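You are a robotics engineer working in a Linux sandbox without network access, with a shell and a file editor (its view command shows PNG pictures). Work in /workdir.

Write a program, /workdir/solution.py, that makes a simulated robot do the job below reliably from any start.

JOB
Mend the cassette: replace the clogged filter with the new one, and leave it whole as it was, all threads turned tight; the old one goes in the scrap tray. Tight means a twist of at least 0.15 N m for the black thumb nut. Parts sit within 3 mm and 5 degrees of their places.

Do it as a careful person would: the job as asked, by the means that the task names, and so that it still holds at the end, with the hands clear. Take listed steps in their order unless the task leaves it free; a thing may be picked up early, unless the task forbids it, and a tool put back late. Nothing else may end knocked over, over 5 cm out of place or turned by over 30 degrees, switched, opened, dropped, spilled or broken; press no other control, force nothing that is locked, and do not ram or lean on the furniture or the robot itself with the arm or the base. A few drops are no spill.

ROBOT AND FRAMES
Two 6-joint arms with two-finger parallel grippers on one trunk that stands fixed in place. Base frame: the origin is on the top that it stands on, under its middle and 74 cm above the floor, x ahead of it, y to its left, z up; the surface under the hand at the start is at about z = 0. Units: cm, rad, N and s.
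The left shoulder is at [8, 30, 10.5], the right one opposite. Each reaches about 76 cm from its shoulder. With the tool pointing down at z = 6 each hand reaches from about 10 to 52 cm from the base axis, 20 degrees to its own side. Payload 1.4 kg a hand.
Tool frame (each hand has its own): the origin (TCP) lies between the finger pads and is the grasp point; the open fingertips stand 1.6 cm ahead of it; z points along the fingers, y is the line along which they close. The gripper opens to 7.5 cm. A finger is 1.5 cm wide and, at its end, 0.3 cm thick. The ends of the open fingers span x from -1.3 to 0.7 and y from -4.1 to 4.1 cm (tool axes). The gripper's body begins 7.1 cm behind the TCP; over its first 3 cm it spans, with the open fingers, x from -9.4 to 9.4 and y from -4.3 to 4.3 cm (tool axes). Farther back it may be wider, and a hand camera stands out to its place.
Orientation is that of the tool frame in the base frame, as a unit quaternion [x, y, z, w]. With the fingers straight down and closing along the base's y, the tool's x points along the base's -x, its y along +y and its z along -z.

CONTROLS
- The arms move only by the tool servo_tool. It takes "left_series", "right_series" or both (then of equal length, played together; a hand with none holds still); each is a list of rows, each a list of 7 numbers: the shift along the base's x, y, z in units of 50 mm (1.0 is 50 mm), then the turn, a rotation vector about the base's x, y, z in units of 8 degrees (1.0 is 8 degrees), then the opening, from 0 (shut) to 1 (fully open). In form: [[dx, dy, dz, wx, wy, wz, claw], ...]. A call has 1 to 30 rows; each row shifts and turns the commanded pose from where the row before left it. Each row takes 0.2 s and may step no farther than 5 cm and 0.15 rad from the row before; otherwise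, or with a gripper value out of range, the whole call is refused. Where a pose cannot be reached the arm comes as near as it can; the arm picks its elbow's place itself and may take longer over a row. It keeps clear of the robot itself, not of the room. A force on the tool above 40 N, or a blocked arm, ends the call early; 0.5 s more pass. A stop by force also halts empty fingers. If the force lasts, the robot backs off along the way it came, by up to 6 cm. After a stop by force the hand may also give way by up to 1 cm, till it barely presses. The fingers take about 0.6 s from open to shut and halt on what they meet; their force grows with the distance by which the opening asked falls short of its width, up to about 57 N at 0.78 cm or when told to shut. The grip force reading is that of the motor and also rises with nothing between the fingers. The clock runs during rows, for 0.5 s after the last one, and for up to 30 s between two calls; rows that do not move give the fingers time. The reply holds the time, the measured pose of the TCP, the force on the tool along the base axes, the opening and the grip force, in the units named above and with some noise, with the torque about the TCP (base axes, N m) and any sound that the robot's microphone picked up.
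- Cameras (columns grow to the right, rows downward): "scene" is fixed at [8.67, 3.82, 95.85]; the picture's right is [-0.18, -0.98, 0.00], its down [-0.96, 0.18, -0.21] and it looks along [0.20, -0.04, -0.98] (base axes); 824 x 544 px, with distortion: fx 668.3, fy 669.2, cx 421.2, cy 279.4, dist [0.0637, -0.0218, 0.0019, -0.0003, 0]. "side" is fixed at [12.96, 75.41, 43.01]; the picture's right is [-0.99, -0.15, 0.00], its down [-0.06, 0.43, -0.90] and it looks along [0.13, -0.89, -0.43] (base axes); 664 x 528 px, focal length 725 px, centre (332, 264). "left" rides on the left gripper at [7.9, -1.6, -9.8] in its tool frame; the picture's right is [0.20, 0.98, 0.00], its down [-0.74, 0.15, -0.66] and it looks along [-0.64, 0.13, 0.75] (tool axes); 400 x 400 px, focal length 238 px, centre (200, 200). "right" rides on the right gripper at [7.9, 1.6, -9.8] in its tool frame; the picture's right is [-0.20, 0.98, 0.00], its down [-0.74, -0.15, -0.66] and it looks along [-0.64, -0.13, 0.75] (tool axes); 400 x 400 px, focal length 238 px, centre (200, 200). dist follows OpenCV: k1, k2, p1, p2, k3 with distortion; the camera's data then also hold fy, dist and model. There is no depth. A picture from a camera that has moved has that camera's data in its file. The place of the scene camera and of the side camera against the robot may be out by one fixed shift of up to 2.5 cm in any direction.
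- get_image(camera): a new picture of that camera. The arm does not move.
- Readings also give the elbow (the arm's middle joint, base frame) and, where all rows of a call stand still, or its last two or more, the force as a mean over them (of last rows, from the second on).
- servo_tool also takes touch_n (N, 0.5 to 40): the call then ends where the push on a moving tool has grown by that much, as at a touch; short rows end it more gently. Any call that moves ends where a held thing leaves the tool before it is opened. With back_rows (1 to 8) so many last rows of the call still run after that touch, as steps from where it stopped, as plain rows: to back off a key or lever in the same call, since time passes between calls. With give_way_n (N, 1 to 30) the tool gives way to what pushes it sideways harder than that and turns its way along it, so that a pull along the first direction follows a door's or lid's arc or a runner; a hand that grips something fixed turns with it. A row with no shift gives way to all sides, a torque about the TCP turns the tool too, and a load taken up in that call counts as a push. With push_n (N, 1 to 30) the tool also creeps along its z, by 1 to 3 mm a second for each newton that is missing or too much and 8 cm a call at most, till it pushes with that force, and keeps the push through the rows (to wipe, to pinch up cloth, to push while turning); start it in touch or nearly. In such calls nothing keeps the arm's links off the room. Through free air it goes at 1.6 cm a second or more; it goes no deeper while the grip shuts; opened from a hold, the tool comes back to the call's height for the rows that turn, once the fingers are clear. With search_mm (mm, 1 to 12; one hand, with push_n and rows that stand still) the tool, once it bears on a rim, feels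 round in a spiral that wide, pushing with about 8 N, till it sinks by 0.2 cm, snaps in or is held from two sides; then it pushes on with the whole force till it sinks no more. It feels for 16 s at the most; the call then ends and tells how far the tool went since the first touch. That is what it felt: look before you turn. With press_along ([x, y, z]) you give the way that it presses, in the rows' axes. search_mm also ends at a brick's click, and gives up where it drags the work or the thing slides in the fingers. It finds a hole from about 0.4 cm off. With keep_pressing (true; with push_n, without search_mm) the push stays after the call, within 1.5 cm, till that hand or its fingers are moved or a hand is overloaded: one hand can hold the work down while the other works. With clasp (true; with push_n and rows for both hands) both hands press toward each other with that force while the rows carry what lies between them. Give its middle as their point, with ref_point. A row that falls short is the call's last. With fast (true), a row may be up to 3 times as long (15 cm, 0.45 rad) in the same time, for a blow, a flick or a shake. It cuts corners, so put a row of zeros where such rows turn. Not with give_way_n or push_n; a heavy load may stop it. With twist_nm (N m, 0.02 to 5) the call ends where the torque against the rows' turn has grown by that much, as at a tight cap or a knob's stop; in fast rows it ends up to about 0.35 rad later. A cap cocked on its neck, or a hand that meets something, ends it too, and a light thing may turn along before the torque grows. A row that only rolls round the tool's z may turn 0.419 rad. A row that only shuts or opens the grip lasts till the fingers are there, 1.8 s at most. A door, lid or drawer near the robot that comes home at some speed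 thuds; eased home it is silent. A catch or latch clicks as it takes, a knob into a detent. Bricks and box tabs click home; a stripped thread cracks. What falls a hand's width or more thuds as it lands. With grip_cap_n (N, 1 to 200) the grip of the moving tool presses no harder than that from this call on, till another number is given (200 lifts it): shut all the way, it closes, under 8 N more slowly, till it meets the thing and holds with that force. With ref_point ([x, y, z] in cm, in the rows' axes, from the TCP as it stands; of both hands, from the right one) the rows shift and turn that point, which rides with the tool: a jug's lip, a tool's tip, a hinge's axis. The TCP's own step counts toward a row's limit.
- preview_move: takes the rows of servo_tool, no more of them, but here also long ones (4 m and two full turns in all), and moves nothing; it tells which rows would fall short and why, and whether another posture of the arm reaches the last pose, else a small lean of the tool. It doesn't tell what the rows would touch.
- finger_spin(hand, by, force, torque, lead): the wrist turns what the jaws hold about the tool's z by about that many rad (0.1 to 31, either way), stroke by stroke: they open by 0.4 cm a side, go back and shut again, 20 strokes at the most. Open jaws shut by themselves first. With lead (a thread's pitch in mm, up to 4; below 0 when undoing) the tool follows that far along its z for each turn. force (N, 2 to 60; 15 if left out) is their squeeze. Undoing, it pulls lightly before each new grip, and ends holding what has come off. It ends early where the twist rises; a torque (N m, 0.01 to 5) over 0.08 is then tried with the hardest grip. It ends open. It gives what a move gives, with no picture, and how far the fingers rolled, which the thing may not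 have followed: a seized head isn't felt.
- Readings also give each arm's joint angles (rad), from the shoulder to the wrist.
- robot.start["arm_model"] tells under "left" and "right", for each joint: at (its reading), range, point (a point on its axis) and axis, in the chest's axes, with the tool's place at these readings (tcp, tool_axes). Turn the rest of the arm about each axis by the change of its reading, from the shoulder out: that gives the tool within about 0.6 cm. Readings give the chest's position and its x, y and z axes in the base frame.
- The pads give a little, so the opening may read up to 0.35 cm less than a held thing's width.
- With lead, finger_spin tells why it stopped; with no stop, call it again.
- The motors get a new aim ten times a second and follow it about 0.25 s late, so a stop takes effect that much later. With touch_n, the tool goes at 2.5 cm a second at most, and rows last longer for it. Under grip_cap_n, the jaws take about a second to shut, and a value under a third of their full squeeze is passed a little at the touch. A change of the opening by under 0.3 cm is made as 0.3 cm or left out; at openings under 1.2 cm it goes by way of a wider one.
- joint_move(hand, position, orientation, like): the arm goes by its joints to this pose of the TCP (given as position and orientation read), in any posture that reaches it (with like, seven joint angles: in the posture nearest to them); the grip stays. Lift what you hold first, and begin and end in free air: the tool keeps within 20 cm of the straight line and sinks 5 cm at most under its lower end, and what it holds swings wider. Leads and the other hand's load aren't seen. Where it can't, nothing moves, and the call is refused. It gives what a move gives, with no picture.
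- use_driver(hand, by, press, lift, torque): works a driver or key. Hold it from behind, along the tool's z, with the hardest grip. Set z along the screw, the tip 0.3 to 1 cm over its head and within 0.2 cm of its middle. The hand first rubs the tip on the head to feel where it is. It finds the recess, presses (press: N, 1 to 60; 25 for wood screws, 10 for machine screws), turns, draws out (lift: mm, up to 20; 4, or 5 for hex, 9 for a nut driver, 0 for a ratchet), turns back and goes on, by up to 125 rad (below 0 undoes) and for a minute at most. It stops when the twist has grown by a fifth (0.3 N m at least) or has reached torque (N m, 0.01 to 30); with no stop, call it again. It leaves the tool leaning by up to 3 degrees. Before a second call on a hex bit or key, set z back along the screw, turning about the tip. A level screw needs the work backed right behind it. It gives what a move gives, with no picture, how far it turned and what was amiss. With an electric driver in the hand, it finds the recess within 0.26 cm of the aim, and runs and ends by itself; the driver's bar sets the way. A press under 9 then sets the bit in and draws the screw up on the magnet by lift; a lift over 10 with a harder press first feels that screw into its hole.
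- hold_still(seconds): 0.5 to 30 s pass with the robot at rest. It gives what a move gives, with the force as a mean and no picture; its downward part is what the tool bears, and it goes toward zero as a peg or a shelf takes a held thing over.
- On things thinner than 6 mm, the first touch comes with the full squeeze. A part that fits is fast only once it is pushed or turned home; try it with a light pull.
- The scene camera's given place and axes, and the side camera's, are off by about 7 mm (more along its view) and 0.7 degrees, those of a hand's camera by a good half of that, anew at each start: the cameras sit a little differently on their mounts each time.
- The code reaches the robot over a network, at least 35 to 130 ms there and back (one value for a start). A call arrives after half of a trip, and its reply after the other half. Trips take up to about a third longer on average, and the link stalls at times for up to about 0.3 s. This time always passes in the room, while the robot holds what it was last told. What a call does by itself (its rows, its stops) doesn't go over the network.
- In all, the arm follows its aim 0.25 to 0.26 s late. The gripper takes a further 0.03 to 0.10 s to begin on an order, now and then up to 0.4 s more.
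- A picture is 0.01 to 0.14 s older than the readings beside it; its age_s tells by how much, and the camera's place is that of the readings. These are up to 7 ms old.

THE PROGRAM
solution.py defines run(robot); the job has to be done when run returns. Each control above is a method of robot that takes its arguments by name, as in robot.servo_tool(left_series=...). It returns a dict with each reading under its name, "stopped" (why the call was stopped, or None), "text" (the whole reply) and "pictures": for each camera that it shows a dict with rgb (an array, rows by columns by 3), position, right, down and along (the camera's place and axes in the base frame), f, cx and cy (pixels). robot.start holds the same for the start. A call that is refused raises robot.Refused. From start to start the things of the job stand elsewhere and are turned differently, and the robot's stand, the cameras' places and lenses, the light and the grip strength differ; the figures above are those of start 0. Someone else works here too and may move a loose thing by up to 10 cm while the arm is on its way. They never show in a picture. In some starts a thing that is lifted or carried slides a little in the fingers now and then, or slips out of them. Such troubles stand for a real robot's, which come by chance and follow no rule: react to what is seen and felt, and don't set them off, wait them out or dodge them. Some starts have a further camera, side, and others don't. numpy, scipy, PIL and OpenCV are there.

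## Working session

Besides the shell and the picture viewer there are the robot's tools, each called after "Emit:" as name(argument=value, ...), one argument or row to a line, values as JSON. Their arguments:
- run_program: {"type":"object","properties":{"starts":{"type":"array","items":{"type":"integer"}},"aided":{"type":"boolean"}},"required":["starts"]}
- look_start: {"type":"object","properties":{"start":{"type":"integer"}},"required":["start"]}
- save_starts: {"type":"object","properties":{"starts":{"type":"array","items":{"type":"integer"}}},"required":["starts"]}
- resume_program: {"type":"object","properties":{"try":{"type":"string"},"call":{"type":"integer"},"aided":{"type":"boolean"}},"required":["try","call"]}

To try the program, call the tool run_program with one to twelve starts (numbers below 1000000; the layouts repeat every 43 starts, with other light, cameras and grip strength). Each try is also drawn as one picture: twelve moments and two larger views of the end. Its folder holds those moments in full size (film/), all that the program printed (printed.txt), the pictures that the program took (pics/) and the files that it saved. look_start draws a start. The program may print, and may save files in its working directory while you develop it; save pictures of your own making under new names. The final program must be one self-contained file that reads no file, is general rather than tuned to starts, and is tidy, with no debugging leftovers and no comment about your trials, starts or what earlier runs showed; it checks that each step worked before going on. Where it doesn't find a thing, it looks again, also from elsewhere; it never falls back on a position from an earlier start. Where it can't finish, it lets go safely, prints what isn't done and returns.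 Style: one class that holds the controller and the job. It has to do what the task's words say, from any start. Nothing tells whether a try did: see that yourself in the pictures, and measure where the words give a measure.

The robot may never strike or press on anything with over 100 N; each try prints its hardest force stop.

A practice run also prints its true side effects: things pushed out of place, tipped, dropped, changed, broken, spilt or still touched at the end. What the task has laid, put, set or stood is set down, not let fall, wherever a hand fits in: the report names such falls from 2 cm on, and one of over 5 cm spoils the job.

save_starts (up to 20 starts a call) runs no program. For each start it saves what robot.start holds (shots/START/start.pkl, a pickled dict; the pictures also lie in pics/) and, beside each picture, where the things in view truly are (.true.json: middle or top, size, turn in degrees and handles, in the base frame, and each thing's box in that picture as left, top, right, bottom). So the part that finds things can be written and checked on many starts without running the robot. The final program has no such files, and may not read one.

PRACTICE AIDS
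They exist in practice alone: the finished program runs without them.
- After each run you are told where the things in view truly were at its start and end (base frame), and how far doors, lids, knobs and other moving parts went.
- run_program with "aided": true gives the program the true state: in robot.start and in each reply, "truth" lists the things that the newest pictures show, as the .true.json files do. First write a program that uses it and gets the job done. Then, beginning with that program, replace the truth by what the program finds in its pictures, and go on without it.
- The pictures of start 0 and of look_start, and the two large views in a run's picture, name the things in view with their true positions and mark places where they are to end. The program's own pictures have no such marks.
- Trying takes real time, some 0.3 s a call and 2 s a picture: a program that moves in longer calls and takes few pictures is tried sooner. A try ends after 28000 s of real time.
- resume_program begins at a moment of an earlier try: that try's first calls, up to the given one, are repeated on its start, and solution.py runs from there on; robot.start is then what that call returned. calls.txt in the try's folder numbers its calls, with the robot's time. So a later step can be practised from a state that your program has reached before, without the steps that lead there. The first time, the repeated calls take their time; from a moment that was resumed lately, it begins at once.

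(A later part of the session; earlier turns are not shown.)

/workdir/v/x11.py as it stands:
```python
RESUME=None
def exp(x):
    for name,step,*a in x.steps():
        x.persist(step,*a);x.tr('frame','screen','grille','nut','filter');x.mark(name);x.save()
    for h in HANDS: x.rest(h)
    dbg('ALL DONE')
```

```bash
cd /workdir/v && wc -l [0-9]*.py dev.py x0.py x11.py && cat 0head.py 1geom.py 2shape.py
```

```text
   37 0head.py
   75 1geom.py
  154 2shape.py
  244 3arm.py
  125 4see.py
  125 5find.py
  146 6plan.py
  230 7hand.py
  166 8nuts.py
   48 9job.py
   81 dev.py
    0 x0.py
    6 x11.py
 1437 total
"""Replace the clogged filter of the cassette and screw the cassette together again.

Lengths are in cm and angles in rad. Poses are 4x4 matrices in the base frame. The hand cameras
do all the finding; every look also refines a model of how the arm differs from its readings.
"""
import re
from itertools import islice, product
from types import SimpleNamespace

import cv2
import numpy as np
from scipy.ndimage import map_coordinates

HANDS = ("left", "right")
SIDE = {"left": 1, "right": -1}
OTHER = {"left": "right", "right": "left"}
JOINTS = [0, 1, 3, 4, 5, 6]
CARRY = 8.8                 # height of the TCP at which hand and load clear everything
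TIP = 1.55                  # from the TCP to the fingertips
WRIST = (-4.4, 0, -16.6, 1)  # where the last two joint axes meet, in the tool frame
LEVEL_JOINTS = np.array([[1, 0, 0, 0, 0, 0], [0, 1, 0, -1, 0, 0], [0, 0, 1, -1, 0, 0]]).T  # motions that keep the tilt
FRICTION = np.radians([.25, .68, .5, .45, .47, .45])  # by how much a joint trails its command
STUD, STUD_TOP, PITCH = 10.0, 5.6, .1  # the studs' distance from the cassette's middle, height and thread
SEATS = {"frame": 0.0, "clogged filter": 1.1, "new filter": 1.1, "screen": 2.7, "grille": 3.5, "nut": 4.3}
THREAD = 39.0               # the turn of a nut from tight to free
TIGHT = .45                 # the twist (N m) to which a nut is turned; the wrist's friction is up to .15 of it
NUT_GRIP = 6.15             # height of the TCP at a tight nut
GRIP = 20                   # the force (N) with which parts are carried
CELL = .5                   # of the map of the table
MAP_X, MAP_Y = np.arange(0, 60, CELL), np.arange(-85, 85, CELL)

# Errors of an arm: base shift and tilt, joint offsets, sag, backlash, camera shift and tilt.
ERROR_MEAN = np.r_[0, 0, -.25, np.radians([0, -.9, 0, 0, 0, 0, 0, 0, .3, -.1, 1, .85]),
                   np.radians([-.16, -.03, .02, -.06, -.07, -.05]), 0, .05, 0, 0, 0, 0]
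ERROR_SPREAD = np.r_[.6, .6, .3, np.radians([.4, .5, 1, 1, 1, 2.5, 2.5, 2.5]),
                     np.radians([.3] * 4 + [.02] * 6), .03, .05, .04, np.radians([.1] * 3)]
ERRORS = len(ERROR_MEAN)


class Trouble(Exception):
    """A step did not work."""


# ---------------------------------------------------------------- geometry

def rotation(vector):
    return cv2.Rodrigues(np.asarray(vector, float))[0]


def pose(position=(0, 0, 0), turn=(0, 0, 0)):
    """A pose from a position and a rotation vector or matrix."""
    out = np.eye(4)
    out[:3, :3] = turn if np.ndim(turn) == 2 else rotation(turn)
    out[:3, 3] = position
    return out


def inverse(a):
    return pose(-a[:3, :3].T @ a[:3, 3], a[:3, :3].T)


def apply(a, points):
    return np.asarray(points) @ a[:3, :3].T + a[:3, 3]


def turn_of(a):
    return cv2.Rodrigues(np.ascontiguousarray(a[:3, :3]))[0].ravel() if np.trace(a[:3, :3]) < 2.99 \
        else np.array([a[2, 1] - a[1, 2], a[0, 2] - a[2, 0], a[1, 0] - a[0, 1]]) / 2


def difference(a, b):
    """The shift and the turn, in base axes, that take pose b to pose a."""
    return np.r_[a[:3, 3] - b[:3, 3], turn_of(a[:3, :3] @ b[:3, :3].T)]


def wrap(angle, period=2 * np.pi):
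    return (angle + period / 2) % period - period / 2


def distance(a, b):
    """How far the ends of a long part move from one x, y and yaw to another."""
    return np.linalg.norm([*(a[:2] - b[:2]), 10 * wrap(a[2] - b[2])])


def yaw_of(a):
    return np.arctan2(a[1, 0], a[0, 0])


def flat(x, y, yaw, z=0.0):
    return pose((x, y, z), (0, 0, yaw))


def down(x, y, z, heading):
    """Fingers straight down; the hand's camera looks along the heading."""
    return flat(x, y, heading, z) @ np.diag([-1.0, 1, -1, 1])


def raised(a, height):
    return pose((0, 0, height)) @ a


def at_height(a, z):
    return raised(a, z - a[2, 3])


def project(picture, points):
    """Pixels of points that are given in the camera's frame."""
    return points[..., :2] / np.maximum(points[..., 2:], .1) * picture["f"] + [picture["cx"] - .5, picture["cy"] - .5]


def corners(size):
    return np.array([(x, y, z) for x in (-.5, .5) for y in (-.5, .5) for z in (0, 1)]) * size


# ---------------------------------------------------------------- what the things look like
# An edge point is a row: x, y, z where it faces away from the camera, z where it faces the camera (NaN if
# shading makes it unclear there), outward normal (2), and +1 if the thing's own colour channel is brighter inside than outside.

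def rectangle(length, width, top, bottom=None, sign=1, step=.5, margin=.5, at=(0, 0)):
    rows = []
    for span, reach, along, across in ((length, width, (1, 0), (0, 1)), (width, length, (0, 1), (1, 0))):
        count = int(np.floor((span - 2 * margin) / step)) + 1
        for t in (np.arange(count) - (count - 1) / 2) * step:
            for normal in (np.array(across), -np.array(across)):
                place = np.multiply(along, t) + normal * reach / 2 + at
                rows.append([*place, top, top if bottom is None else bottom, *normal, sign])
    return rows


def circle(radius, top, bottom, sign, count):
    angles = np.arange(count) * 2 * np.pi / count
    return [[radius * c, radius * s, top, bottom, c, s, sign] for c, s in zip(np.cos(angles), np.sin(angles))]


def shape(size, channel, contrast, *edges):
    """A channel weighs red, green and blue; the contrast is that of a clear edge in it."""
    return SimpleNamespace(size=size, channel=np.array(channel, np.float32), contrast=contrast, edges=np.vstack(edges))


SLOT = 1.3  # from one slot of the grille to the next
RED, BLUE = (1, 0, 0), (0, 0, 1)
FILTER = shape((16.8, 5, 1.6), RED, 15, rectangle(16.8, 5, 1.6), rectangle(16.3, 4.5, 1.6, sign=-1))
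NUT = shape((2.6, 2.6, 1.4), BLUE, 15, circle(1.28, 1.4, .6, -1, 48))
SHAPES = {
    "grille": shape((22.8, 5.6, .8), RED, 25, rectangle(22.8, 5.6, .8, np.nan),
                    *(rectangle(.9, 4.2, .8, None, -1, .7, .3, (i * SLOT, 0)) for i in range(-6, 7))),
    "screen": shape((22.8, 5.6, .8), (0, -1, 1), 8, rectangle(22.8, 5.6, .8, np.nan),
                    *(rectangle(8.15, 4.55, .8, None, -1, .4, at=(x, 0)) for x in (-4.29, 4.29))),
    "frame": shape((22.8, 6, 2.7), RED, 12,
                   *(rectangle(2.87, 5.55, 2.7, None, 1, .3, .35, (x, 0)) for x in (-9.9, 9.9)),
                   *(rectangle(3, .41, 2.1, at=(x, y)) for x in (-6.9, 6.9) for y in (-2.76, 2.76)),
                   *(rectangle(9, .41, 1, at=(0, y)) for y in (-2.76, 2.76))),
    "tray": shape((21.5, 10, 2.8), (1, 0, -1), 15, rectangle(21.5, 10, 2.8, margin=1)),
    "clogged filter": FILTER, "new filter": FILTER, "left nut": NUT, "right nut": NUT,
}

# Straight outlines of the open fingers as the left camera sees them: from, to, side, points.
FINGER_LINES = np.array([
    [.70, -2.43, -5.22, .69, -.68, -1.01, -1, 14], [.66, -.65, -.5, .65, -.36, 1.15, -1, 5],
    [.66, -.22, 1.56, .64, -.08, 1.54, -1, 2], [-.76, .04, 1.07, -6.16, -.3, -4.88, -1, 18],
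    [-5.07, .2, -3.69, -.81, -.04, 1.08, 1, 14], [-.45, -.01, 1.45, .3, 0, 1.53, 1, 3],
    [.64, .08, 1.54, .66, .22, 1.56, 1, 2], [.67, .34, 1.15, .66, .77, -1.15, 1, 7],
    [.67, .92, -1.54, .68, 2.23, -4.69, 1, 12], [.59, 2.39, -4.95, .56, 2.44, -6.7, 1, 8],
    [.07, -2.5, -7.05, .05, -.37, -7.05, 0, 8]])
FINGER_HULL = np.array([(x, y, 1.65) for x in (.75, -.7) for y in (-.15, .35)] + [(.75, 1, -1.4)]
                       + [(x, y, z) for x in (.75, -6.4) for y in (-.5, 2.6) for z in (-5, -7.2)])
BODY_HULL = np.array([(x, y, z) for x in (-8, 3) for y in (-6, 6) for z in (-7, -18)])
HAND_OUTLINE = np.array([(-9, -5, -8), (-9, 5, -8), (3, -6, -8), (3, 6, -8), (10.5, -2.5, -10), (10.5, 2.5, -10)])
LEFT_CAMERA = pose((7.865, -1.627, -9.766), rotation(turn_of(np.array(
    [[.2026, -.7385, -.6431], [.9793, .1531, .1327], [0, -.6566, .7542]]))))


def chroma(rgb):
    """The colour without its brightness: green and blue against red."""
    logs = np.log(cv2.GaussianBlur(rgb.astype(np.float32), (0, 0), 1.5) + 4)
    return logs[..., 1:] - logs[..., :1]


def hide(mask, picture, points):
    """Marks the hull of points (camera frame) in a mask."""
    hull = cv2.convexHull(np.clip(project(picture, points), -3000, 3000).astype(np.int32))
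    cv2.fillConvexPoly(mask, hull, 1)
    cv2.polylines(mask, [hull], True, 1, 3)


def find_edges(image, picture, points, tangents, outward, reach):
    """Looks across each expected edge (camera frame) for the steepest fall in brightness.

    Returns the pixels, their normals, how far along them the edge lies, and its strength.
    """
    pixels = project(picture, points)
    along = project(picture, points + .01 * tangents) - pixels
    along /= np.linalg.norm(along, axis=1)[:, None] + 1e-12
    normals = along[:, ::-1] * (-1, 1)
    normals *= np.sign(((project(picture, points + .01 * outward) - pixels) * normals).sum(1))[:, None]
    steps = np.arange(-reach - 1, reach + 1.01, .25)
    samples = pixels[:, None, None] + normals[:, None, None] * steps[:, None, None] + along[:, None, None] * np.c_[[-1, 0, 1]]
    profile = map_coordinates(image, [samples[..., 1], samples[..., 0]], order=1, mode="nearest").mean(2)
    fall, steps = profile[:, :-4] - profile[:, 4:], steps[2:-2]
    best = (fall * np.exp(-.5 * (steps / reach) ** 2))[:, 2:-2].argmax(1) + 2
    before, peak, after = (fall[np.arange(len(best)), best + k] for k in (-2, 0, 2))
    offsets = steps[best] + .5 * np.clip(.5 * (before - after) / np.minimum(before - 2 * peak + after, -1e-6), -1, 1)
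    return pixels, normals, offsets, peak


def fit_edges(image, picture, hidden, edges_at, guess, spread, reaches, contrast, start=None):
    """Fits a pose (camera frame) to edges in an image, given a guess with a 6x6 covariance.

    edges_at(eye) gives points, tangents and normals towards the dark, all in the thing's frame.
    """
    change, weight = np.zeros(7), np.zeros((7, 7))
    weight[:6, :6], weight[6, 6] = np.linalg.inv(spread), 4.0
    if start is not None:
        change[:6] = difference(inverse(guess) @ start, np.eye(4))
    for reach in reaches:
        now = guess @ pose(change[:3], change[3:6])
        points, tangents, outward = edges_at(inverse(now)[:3, 3])
        pixels, normals, offsets, strength = find_edges(
            image, picture, apply(now, points), tangents @ now[:3, :3].T, outward @ now[:3, :3].T, reach)
        cells = np.clip(np.rint(pixels), 0, np.array(hidden.shape[::-1]) - 1).astype(int)
        shown = ~hidden[cells[:, 1], cells[:, 0]]
        targets = (pixels * normals).sum(1) + offsets
        for _ in range(4):
            now = guess @ pose(change[:3], change[3:6])
            seen = apply(now, points)
            depth = np.maximum(seen[:, 2:], .1)
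            misses = targets - (project(picture, seen) * normals).sum(1) - change[6]
            slope = picture["f"] * np.c_[normals, -(normals * seen[:, :2]).sum(1)[:, None] / depth] / depth @ now[:3, :3]
            jacobian = np.c_[slope, np.cross(points, slope), np.ones(len(points))]
            trust = shown * np.clip(strength / contrast - .2, 0, 1) / (1 + (misses / (.3 * reach)) ** 2) ** 2 / (.25 * reach) ** 2
            information = jacobian.T @ (jacobian * trust[:, None]) + weight
            change += np.linalg.solve(information, jacobian.T @ (trust * misses) - weight @ change)
    matched = shown & (np.abs(misses) < .9) & (strength > .3 * contrast)
    return SimpleNamespace(pose=guess @ pose(change[:3], change[3:6]), change=change[:6], shown=shown, matched=matched,
                           spread=np.linalg.inv(information)[:6, :6], share=matched.sum() / max(shown.sum(), 1),
                           surprise=change[:6] @ weight[:6, :6] @ change[:6])


def outline(edges, eye):
    """Points, tangents and normals towards the dark of a thing's edges as seen from the eye."""
    facing = ((eye[:2] - edges[:, :2]) * edges[:, 4:6]).sum(1) > 0
    heights = np.where(facing, edges[:, 3], edges[:, 2])
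    edges, heights = edges[np.isfinite(heights)], heights[np.isfinite(heights)]
    return (np.c_[edges[:, :2], heights], np.c_[-edges[:, 5], edges[:, 4], 0 * heights],
            np.c_[edges[:, 4:6] * edges[:, 6:], 0 * heights])


def camera_on_hand(picture, hand):
    """Measures where a hand's camera sits in the tool frame, from a picture of the open fingers."""
    blue = picture["rgb"][:, ::SIDE[hand], 2].astype(np.float32)
    points, tangents = [], []
    for line in FINGER_LINES:
        for t in np.linspace(0, 1, int(line[7])):
            points.append(line[:3] * (1 - t) + line[3:6] * t + (0, 3.75 * line[6], 0))
            tangents.append((line[3:6] - line[:3]) / np.linalg.norm(line[3:6] - line[:3]))
    points, tangents = apply(inverse(LEFT_CAMERA), points), np.array(tangents) @ LEFT_CAMERA[:3, :3]
    outward = np.cross(points, tangents)
    normals = outward[:, :2] / np.linalg.norm(outward[:, :2], axis=1)[:, None]
    rise = np.dstack(np.gradient(cv2.GaussianBlur(np.log(blue + 10), (0, 0), 1.5))[::-1])
    shifts = np.mgrid[-.8:.81:.08, -.8:.81:.08, -1.5:1.51:.15].reshape(3, -1).T
    cells = np.clip(np.rint(project(picture, points + shifts[:, None])), 0, len(blue) - 1).astype(int)
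    scores = np.clip(-(rise[cells[..., 1], cells[..., 0]] * normals).sum(2), -.03, .08).sum(1)
    fit = fit_edges(blue, picture, np.zeros(blue.shape, bool), lambda eye: (points, tangents, outward),
                    pose(shifts[scores.argmax()]), np.diag([.3, .3, .5, .0045, .0045, .0045]) ** 2, (4, 3, 2, 1.5, 1.5), 20)
    camera = LEFT_CAMERA @ inverse(fit.pose)
    return np.diag([1, SIDE[hand], 1, 1]) @ camera @ np.diag([SIDE[hand], 1, 1, 1]), fit.share
```

```bash
cd /workdir/v && cat 3arm.py
```

```text
class CassetteJob:
    def __init__(self, robot):
        self.robot = robot
        self.reading = robot.start
        self.arms = {hand: self.new_arm(hand, i) for i, hand in enumerate(HANDS)}
        self.things = {name: SimpleNamespace(name=name, shape=shape, level=0.0, tried=[],
                                             slot=slice(2 * ERRORS + 3 * i, 2 * ERRORS + 3 * i + 3))
                       for i, (name, shape) in enumerate(SHAPES.items())}
        self.stack = [self.things[name] for name in ("frame", "clogged filter", "screen", "grille")]
        for thing in self.stack:
            thing.level = SEATS[thing.name]
        self.undone = dict.fromkeys(HANDS, 0.0)  # how far each nut has been unscrewed; None while it is off
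        self.home = self.bench = None  # x, y and yaw at which the cassette belongs, and at which it is worked on
        self.loose = []  # the things known to lie about on their own
        self.votes = np.zeros((len(MAP_Y), len(MAP_X)))  # above 0 where the table is bare but for those
        # One estimate holds the errors of both arms and x, y and yaw of every thing.
        self.state = np.r_[ERROR_MEAN, ERROR_MEAN, np.zeros(3 * len(SHAPES))]
        self.doubt = np.diag(np.r_[ERROR_SPREAD, ERROR_SPREAD, np.ones(3 * len(SHAPES))] ** 2)
        self.take_reading(robot.start)

    # ------------------------------------------------------------ the arms

    def new_arm(self, hand, index):
        model, picture = self.reading["arm_model"][hand], self.reading["pictures"][hand]
        chest = pose(self.reading["chest position"], np.array(self.reading["chest axes"]).T)
        axes = np.array(model["axis"])[JOINTS] @ chest[:3, :3].T
        tool = pose(model["tcp"], rotation(turn_of(np.array(model["tool_axes"]).T)))
        at = np.array(model["at"])[JOINTS]
        return SimpleNamespace(
            at=at, q=at, limits=np.array(model["range"])[JOINTS], points=apply(chest, model["point"])[JOINTS],
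            axes=axes / np.linalg.norm(axes, axis=1)[:, None], tool=chest @ tool,
            errors=slice(index * ERRORS, (index + 1) * ERRORS), slack=np.zeros(6), lag=np.zeros(6),
            lens=picture, camera=camera_on_hand(picture, hand)[0], gap=7.5, held=None, grasp=None,
            resting=False, clamping=False, table_colour=None, bound=abs(model["point"][0][1]) + 13.5)

    def chain(self, hand, q):
        """The tool's pose as the readings give it at these joint angles, and its Jacobian."""
        arm, frame, points, axes = self.arms[hand], np.eye(4), [], []
        for point, axis, angle in zip(arm.points, arm.axes, q - arm.at):
            points.append(apply(frame, point))
            axes.append(frame[:3, :3] @ axis)
            turn = rotation(axis * angle)
            frame = frame @ pose(point - turn @ point, turn)
        tool = frame @ arm.tool
        return tool, np.c_[np.cross(axes, tool[:3, 3] - points), axes].T

    def tool(self, hand, q=None, slack=None, state=None):
        """Where the tool truly is."""
        arm = self.arms[hand]
        q = arm.q if q is None else q
        errors = (self.state if state is None else state)[arm.errors]
        sag = np.r_[0, errors[11:15], 0] * -self.chain(hand, q)[1][2] / 30
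        play = errors[15:21] * (arm.slack if slack is None else slack)
        base = pose(arm.points[0] + errors[:3], (errors[3], errors[4], 0)) @ pose(-arm.points[0])
        return base @ self.chain(hand, q + errors[5:11] + sag + play)[0]

    def eye(self, hand, q=None, slack=None, state=None):
        """Where the hand's camera truly is."""
        errors = (self.state if state is None else state)[self.arms[hand].errors]
        return self.tool(hand, q, slack, state) @ self.arms[hand].camera @ pose(errors[21:24], errors[24:27])

    def roll_for(self, hand, goal):
        """The roll joint's angle, roughly, for a pose with the fingers down."""
        x, y = (goal @ WRIST)[:2] - self.arms[hand].points[0, :2]
        return wrap(yaw_of(-goal) - np.arctan2(y, x))

    def joints_for(self, hand, goal, near=None, slack=np.zeros(6)):
        """Joint angles that truly put the tool at the goal, or None."""
        arm, roll = self.arms[hand], self.roll_for(hand, goal)
        x, y = (goal @ WRIST)[:2] - arm.points[0, :2]
        q = np.array([-np.arctan2(y, x) * SIDE[hand], .3, 1.7, 1.1, 1.57, roll * SIDE[hand]]) if near is None else near
        scale = np.repeat([1, 20], 3)
        for _ in range(14):
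            miss = difference(goal, self.tool(hand, q, slack)) * scale
            if np.abs(miss).max() < .004:
                return q
            jacobian = self.chain(hand, q)[1] * scale[:, None]
            step = np.linalg.solve(jacobian.T @ jacobian + .2 * np.eye(6), jacobian.T @ miss)
            q = q + step * min(1, .5 / np.abs(step).max())
        return None

    def room(self, hand, goal, load=()):
        """How far (rad) the joints stay from their limits at the goal.

        Below 0 it is out of reach, or takes the hand or its load too near the robot or past the table's side.
        """
        arm = self.arms[hand]
        wrist = (goal @ WRIST)[:2]
        outward = wrist - arm.points[0, :2]
        points = np.vstack([apply(goal, np.vstack([HAND_OUTLINE, *load]))[:, :2], wrist + 13 * outward / np.linalg.norm(outward)])
        if (points[:, 1] * SIDE[hand]).max() > arm.bound or np.linalg.norm(points, axis=1).min() < 8.5:
            return -1.0
        if (np.linalg.norm(points - arm.points[0, :2], axis=1).min() < 8.6 - .6 * goal[2, 3]
                or self.reaches(goal[:2, 3])[hand] < 15 - .25 * goal[2, 3]):
            return -1.0
        q = self.joints_for(hand, goal)
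        return -1.0 if q is None else min((q - arm.limits[:, 0]).min(), (arm.limits[:, 1] - q).min())

    def take_reading(self, reply):
        self.reading = reply
        for hand, arm in self.arms.items():
            q = np.array(reply[hand + "_joint angles"])[JOINTS]
            tool, jacobian = self.chain(hand, q)
            jacobian = jacobian[:3]
            q = q + jacobian.T @ np.linalg.solve(jacobian @ jacobian.T + 900 * np.eye(3), reply[hand + "_position"] - tool[:3, 3])
            moved = q - arm.q
            arm.slack = np.clip(arm.slack + moved / .003, -1, 1)
            arm.q, arm.lag = q, arm.lag - moved
            offsets = np.arange(5, 11) + arm.errors.start
            self.doubt[offsets, offsets] += 1e-6 * np.abs(moved)

    def rows(self, hand, commands, stride=1):
        """The rows that command these joint angles, more than one where a step is too long."""
        arm, rows = self.arms[hand], []
        last = self.chain(hand, arm.q + arm.lag)[0]
        for q in commands:
            command = self.chain(hand, q)[0]
            step = difference(command, last)
            step[:3] = command[:3, 3].round(2) - last[:3, 3].round(2)
            parts = 1 + int(max(np.linalg.norm(step[:3]) / 4.5, np.linalg.norm(step[3:]) / .145) / stride)
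            rows += [[*map(float, step[:3] / 5 / parts), *map(float, np.degrees(step[3:]) / 8 / parts), arm.gap / 7.5]] * parts
            last = command
        return rows

    def play(self, hand, commands, **options):
        """Commands joint angles. Returns why the arm stopped short, if it did."""
        arm, rows = self.arms[hand], self.rows(hand, commands, 3 if options.get("fast") else 1)
        for i in range(0, len(rows), 30):
            self.take_reading(self.robot.servo_tool(**{hand + "_series": rows[i:i + 30]}, **options))
            stop = self.reading["stopped"] or next((self.reading[key] for key in self.reading if "out of reach" in key), None)
            if stop:
                break
        arm.lag = np.zeros(6) if stop else commands[-1] - arm.q
        if arm.held and self.reading[hand + "_finger_gap"] < arm.held.shape.size[1] - .8:
            self.lose(hand)
        return stop

    def passable(self, hand, path):
        """Through how many of these joint angles the arm can go before it would meet the robot itself."""
        reply = self.robot.preview_move(**{hand + "_series": self.rows(hand, path, 99)})
        short = re.search(r"fall short: rows? (\d+)", reply["text"])
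        return int(short.group(1)) - 1 if short else len(path)

    def follow(self, hand, path, **options):
        """Moves through joint angles and leads every joint by its friction."""
        arm, commands = self.arms[hand], []
        before, lead = arm.q, arm.lag
        for q in path:
            push = np.clip((q - before) / .002, -1, 1)
            before, lead = q, np.clip(lead + 1.7 * FRICTION * push, -.85 * FRICTION, .85 * FRICTION)
            commands.append(q + lead)
        return self.play(hand, commands, **options)

    def wiggle(self, hand, path):
        """Moves through joint angles with a slight wiggle that frees the joints, and lets it die away."""
        pattern = FRICTION * (1, 1, -1, 1, 1, 1)
        strengths = [2.5] * len(path) + list(np.linspace(2.5, .8, 6)) + [0]
        return self.play(hand, [path[min(i, len(path) - 1)] + (-1) ** i * strength * pattern for i, strength in enumerate(strengths)])

    def set_gap(self, hand, gap, force=200):
        arm = self.arms[hand]
        arm.gap = float(gap)
        self.play(hand, [arm.q + arm.lag] * 2, grip_cap_n=force)
        return self.reading[hand + "_finger_gap"]

    def line(self, hand, goal, step=2.5):
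        """Joint angles along which the wrist goes straight to the goal."""
        arm = self.arms[hand]
        end = self.joints_for(hand, goal)
        if end is None or (end < arm.limits[:, 0]).any() or (end > arm.limits[:, 1]).any():
            raise Trouble(f"the {hand} hand cannot reach {goal[:3, 3].round()}")
        change = end - arm.q
        first, last = (self.chain(hand, q)[0] @ WRIST for q in (arm.q, end))
        count = 1 + int(np.linalg.norm(last - first) / step + abs(change[5]) / .25 + abs(change[1:4].sum()) / .1)
        path = []
        for t in np.arange(1, count + 1) / count:
            q = arm.q + t * change
            for _ in range(3):
                tool, jacobian = self.chain(hand, q)
                wrist = (tool @ WRIST)[:3]
                slope = (jacobian[:3] + np.cross(jacobian[3:].T, wrist - tool[:3, 3]).T) @ LEVEL_JOINTS
                q = q + LEVEL_JOINTS @ np.linalg.solve(slope, (first + t * (last - first))[:3] - wrist)
            path.append(q)
        return path

    def move(self, hand, goal, step=2.5):
        stop = self.follow(hand, self.line(hand, goal, step))
        if stop or np.linalg.norm((self.tool(hand) - goal)[:3, 3]) > 2.5:
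            raise Trouble(f"the {hand} hand did not arrive ({stop or 'it lags behind'})")

    def settle(self, hand, goal, within=.1):
        """Brings the tool exactly to a pose nearby, in free air. Returns how far off it stays."""
        arm, gain = self.arms[hand], 1.0
        for _ in range(6):
            self.wiggle(hand, [arm.q + gain * (self.line(hand, goal)[-1] - arm.q)])
            arm.lag, gain = np.zeros(6), .8
            miss = np.linalg.norm(difference(goal, self.tool(hand)) * (1, 1, .7, 4, 4, 8))
            if miss < within:
                break
        return miss

    def leaning(self, hand, goal, angle):
        """The pose with the fingers leaning away from the arm's base, which lengthens its reach."""
        x, y = goal[:2, 3] - self.arms[hand].points[0, :2]
        return pose(goal[:3, 3], rotation(np.array([y, -x, 0]) * angle / np.hypot(x, y)) @ goal[:3, :3])

    def overhead(self, hand, goal, spacious=False):
        """A reachable pose at carrying height over a pose; if spacious, also where a long load has room to turn."""
        x, y, z = goal[:3, 3]
        if spacious:
            x = np.clip(x, 23.5, 35)
        for angle in np.arange(0, .4, .04):
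            height = max(z, CARRY + (9 * angle if self.arms[hand].held else 0))
            stop = self.leaning(hand, pose((x, y, height), goal[:3, :3]), angle)
            if self.room(hand, stop) > .02:
                return stop
        return None

    def travel(self, hand, goal):
        """Goes up, across and down to a pose, with the other arm out of the way."""
        arm, other = self.arms[hand], self.arms[OTHER[hand]]
        if not (other.resting or other.clamping):
            self.rest(OTHER[hand])
        arm.resting = False
        self.cross(hand, goal)

    def cross(self, hand, goal):
        here, held = self.tool(hand), self.arms[hand].held
        if np.linalg.norm(difference(goal, here) * (1, 1, 0, 0, 0, 10)) > .7:
            spacious = bool(held) and held.shape.size[0] > 5
            for stop in (self.overhead(hand, here), self.overhead(hand, here, spacious),
                         self.overhead(hand, goal, spacious), self.overhead(hand, goal)):
                if stop is not None and all(np.linalg.norm(difference(stop, other) * (1, 1, 1, 0, 0, 10)) > .6
                                            for other in (goal, self.tool(hand))):
                    self.move(hand, stop)
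        self.move(hand, goal)

    def rest(self, hand):
        arm = self.arms[hand]
        if not arm.resting:
            self.cross(hand, down(25, arm.points[0, 1], CARRY if arm.held else 12, 0))
            arm.resting = True
```

```bash
cd /workdir/v && cat 4see.py
```

```text
    # ------------------------------------------------------------ seeing

    def hulls(self, hand, load=True):
        """Convex hulls, in the tool frame, of a hand's fingers and its load."""
        arm = self.arms[hand]
        fingers = [(FINGER_HULL + (0, self.reading[hand + "_finger_gap"] / 2, 0)) * (1, side, 1) for side in (-1, 1)]
        return fingers + ([apply(arm.grasp, corners(arm.held.shape.size))] if load and arm.held else [])

    def blind_spots(self, hand, load=True):
        """The pixels of a hand's camera that the hand itself and its load hide."""
        arm = self.arms[hand]
        hidden = np.ones(arm.lens["rgb"].shape[:2], np.uint8)
        hidden[3:310, 3:-3] = 0
        for hull in self.hulls(hand, load):
            hide(hidden, arm.lens, apply(inverse(arm.camera), hull))
        return hidden

    def photograph(self, hand):
        """A view through a hand's camera. It also measures anew how the hand holds its load."""
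        arm, other = self.arms[hand], OTHER[hand]
        picture = self.robot.get_image(camera=hand)["pictures"][hand]
        view = SimpleNamespace(hand=hand, picture=picture, rgb=picture["rgb"], q=arm.q, slack=arm.slack,
                               hidden=self.blind_spots(hand, False) > 0)
        if arm.held:
            self.measure_grasp(view)
        hidden, across = self.blind_spots(hand), inverse(self.eye(hand)) @ self.tool(other)
        for hull in self.hulls(other) + [BODY_HULL]:
            if (apply(across, hull)[:, 2] > 1).all():
                hide(hidden, picture, apply(across, hull))
        view.hidden = hidden > 0
        return view

    def measure_grasp(self, view):
        arm = self.arms[view.hand]
        camera, length = inverse(self.tool(view.hand)) @ self.eye(view.hand), arm.held.shape.size[0]
        spread = np.diag([.8, .08, .3, .015, .1, .015] if length > 5 else [.3, .03, .03, .005, .005, .001]) ** 2
        starts = [pose((shift * length, 0, 0), (0, pitch, 0)) @ arm.grasp for shift in (0, -.057, .057) for pitch in (0, -.1, .1)]
        guess = inverse(camera) @ arm.grasp
        fit = max((self.fit(view, arm.held, guess, spread, inverse(camera) @ start) for start in starts),
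                  key=lambda fit: fit.share - .002 * fit.surprise)
        view.load_seen = fit.share > .7
        if view.load_seen:
            arm.grasp = camera @ fit.pose

    def place_of(self, thing, state=None):
        return flat(*(self.state if state is None else state)[thing.slot], thing.level)

    def suppose(self, thing, place, cm, rad):
        """Forgets what was known of a thing's place and takes this one, with its uncertainty."""
        self.state[thing.slot] = *place[:2, 3], yaw_of(place)
        self.doubt[thing.slot, :] = self.doubt[:, thing.slot] = 0
        self.doubt[thing.slot, thing.slot] = np.diag([cm, cm, rad]) ** 2

    def anchor(self, thing):
        """Makes a thing's present place the reference for both arms and all other things."""
        self.doubt -= self.doubt[:, thing.slot] @ np.linalg.solve(self.doubt[thing.slot, thing.slot], self.doubt[thing.slot]) * .999

    def expect(self, view, thing, place=None):
        """The thing's pose in the camera's frame, its slope against the estimate, and its covariance."""
        def relative(state):
            return inverse(self.eye(view.hand, view.q, view.slack, state)) @ (self.place_of(thing, state) if place is None else place)

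        guess, slope = relative(self.state), np.zeros((6, len(self.state)))
        for i in np.r_[self.arms[view.hand].errors, thing.slot]:
            state = self.state.copy()
            state[i] += 1e-4
            slope[:, i] = difference(inverse(guess) @ relative(state), np.eye(4)) / 1e-4
        return guess, slope, slope @ self.doubt @ slope.T + np.diag([.025, .025, .03, .003, .002, .001]) ** 2

    def fit(self, view, thing, guess, spread, start=None):
        shape = thing.shape
        return fit_edges(view.rgb @ shape.channel, view.picture, view.hidden, lambda eye: outline(shape.edges, eye),
                         guess, spread, (6, 4, 3, 2, 1.5, 1.5), shape.contrast, start)

    def learn(self, fit, guess, slope, spread):
        """Takes a fitted pose into the estimate."""
        gain = self.doubt @ slope.T @ np.linalg.inv(spread)
        self.state += gain @ difference(inverse(guess) @ fit.pose, np.eye(4))
        self.doubt -= gain @ (spread - fit.spread) @ gain.T
        self.doubt = (self.doubt + self.doubt.T) / 2

    def ground(self, view, image, level, xs, ys):
        """An image redrawn from above on a level plane; hidden places are NaN."""
        points = np.dstack([*np.meshgrid(xs, ys), np.full((len(ys), len(xs)), level)])
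        seen = apply(inverse(self.eye(view.hand, view.q, view.slack)), points)
        pixels = np.where(seen[..., 2:] > 1, project(view.picture, seen), -9).astype(np.float32)
        image = np.where(view.hidden.reshape(view.hidden.shape + (1,) * (image.ndim - 2)), np.nan, image)
        return cv2.remap(image.astype(np.float32), pixels[..., 0], pixels[..., 1], cv2.INTER_LINEAR,
                         borderMode=cv2.BORDER_CONSTANT, borderValue=(np.nan,) * 3)

    def candidates(self, view, thing, middle, radius):
        """The places around a point at which the thing's edges match the picture best."""
        edges, eye = thing.shape.edges, self.eye(view.hand, view.q, view.slack)[:3, 3]
        cell, yaws = (.2, np.arange(0, np.pi, .06)) if thing.shape.size[0] > 5 else (.12, [0])
        edges = np.nan_to_num(edges[::1 + 2 * (len(edges) // 160)])
        inner, pad = int(radius / cell), int(np.hypot(*thing.shape.size[:2]) / 2 / cell) + 2
        offsets = np.arange(-inner - pad, inner + pad + 1) * cell
        xs, ys = middle[0] + offsets, middle[1] + offsets
        image, slopes = view.rgb @ thing.shape.channel, {}
        for z in np.unique(edges[:, 2:4]):
            plan = cv2.GaussianBlur(self.ground(view, image, thing.level + z, xs, ys), (5, 5), .9)
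            gy, gx = np.nan_to_num(np.gradient(plan))
            slopes[z] = np.array([gx, gy]) / np.sqrt(gx ** 2 + gy ** 2 + 25)
        size = 2 * inner + 1
        best, best_yaw = np.full((size, size), -1.0), np.zeros((size, size))
        for yaw in yaws:
            turn, answers, score = rotation((0, 0, yaw))[:2, :2], {}, np.zeros((size, size), np.float32)
            for edge in edges:
                key = tuple(edge[2:])
                if key not in answers:
                    nx, ny = (turn @ edge[4:6]).tolist()
                    facing = (eye[0] - xs) * nx + ((eye[1] - ys) * ny)[:, None] > 0
                    near, far = (-float(edge[6]) * (slopes[z][0] * nx + slopes[z][1] * ny) for z in (edge[3], edge[2]))
                    answers[key] = np.maximum(np.where(facing, near, far), -.3)
                i, j = np.rint(turn @ edge[:2] / cell).astype(int) + pad
                score += answers[key][j:j + size, i:i + size]
            best_yaw[score > best] = yaw
            best = np.maximum(best, score)
        found = []
        for _ in range(4):
            j, i = np.unravel_index(best.argmax(), best.shape)
            found.append(flat(xs[i + pad], ys[j + pad], best_yaw[j, i], thing.level))
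            cv2.circle(best, (int(i), int(j)), int(.8 / cell), -2, -1)
        return found
```

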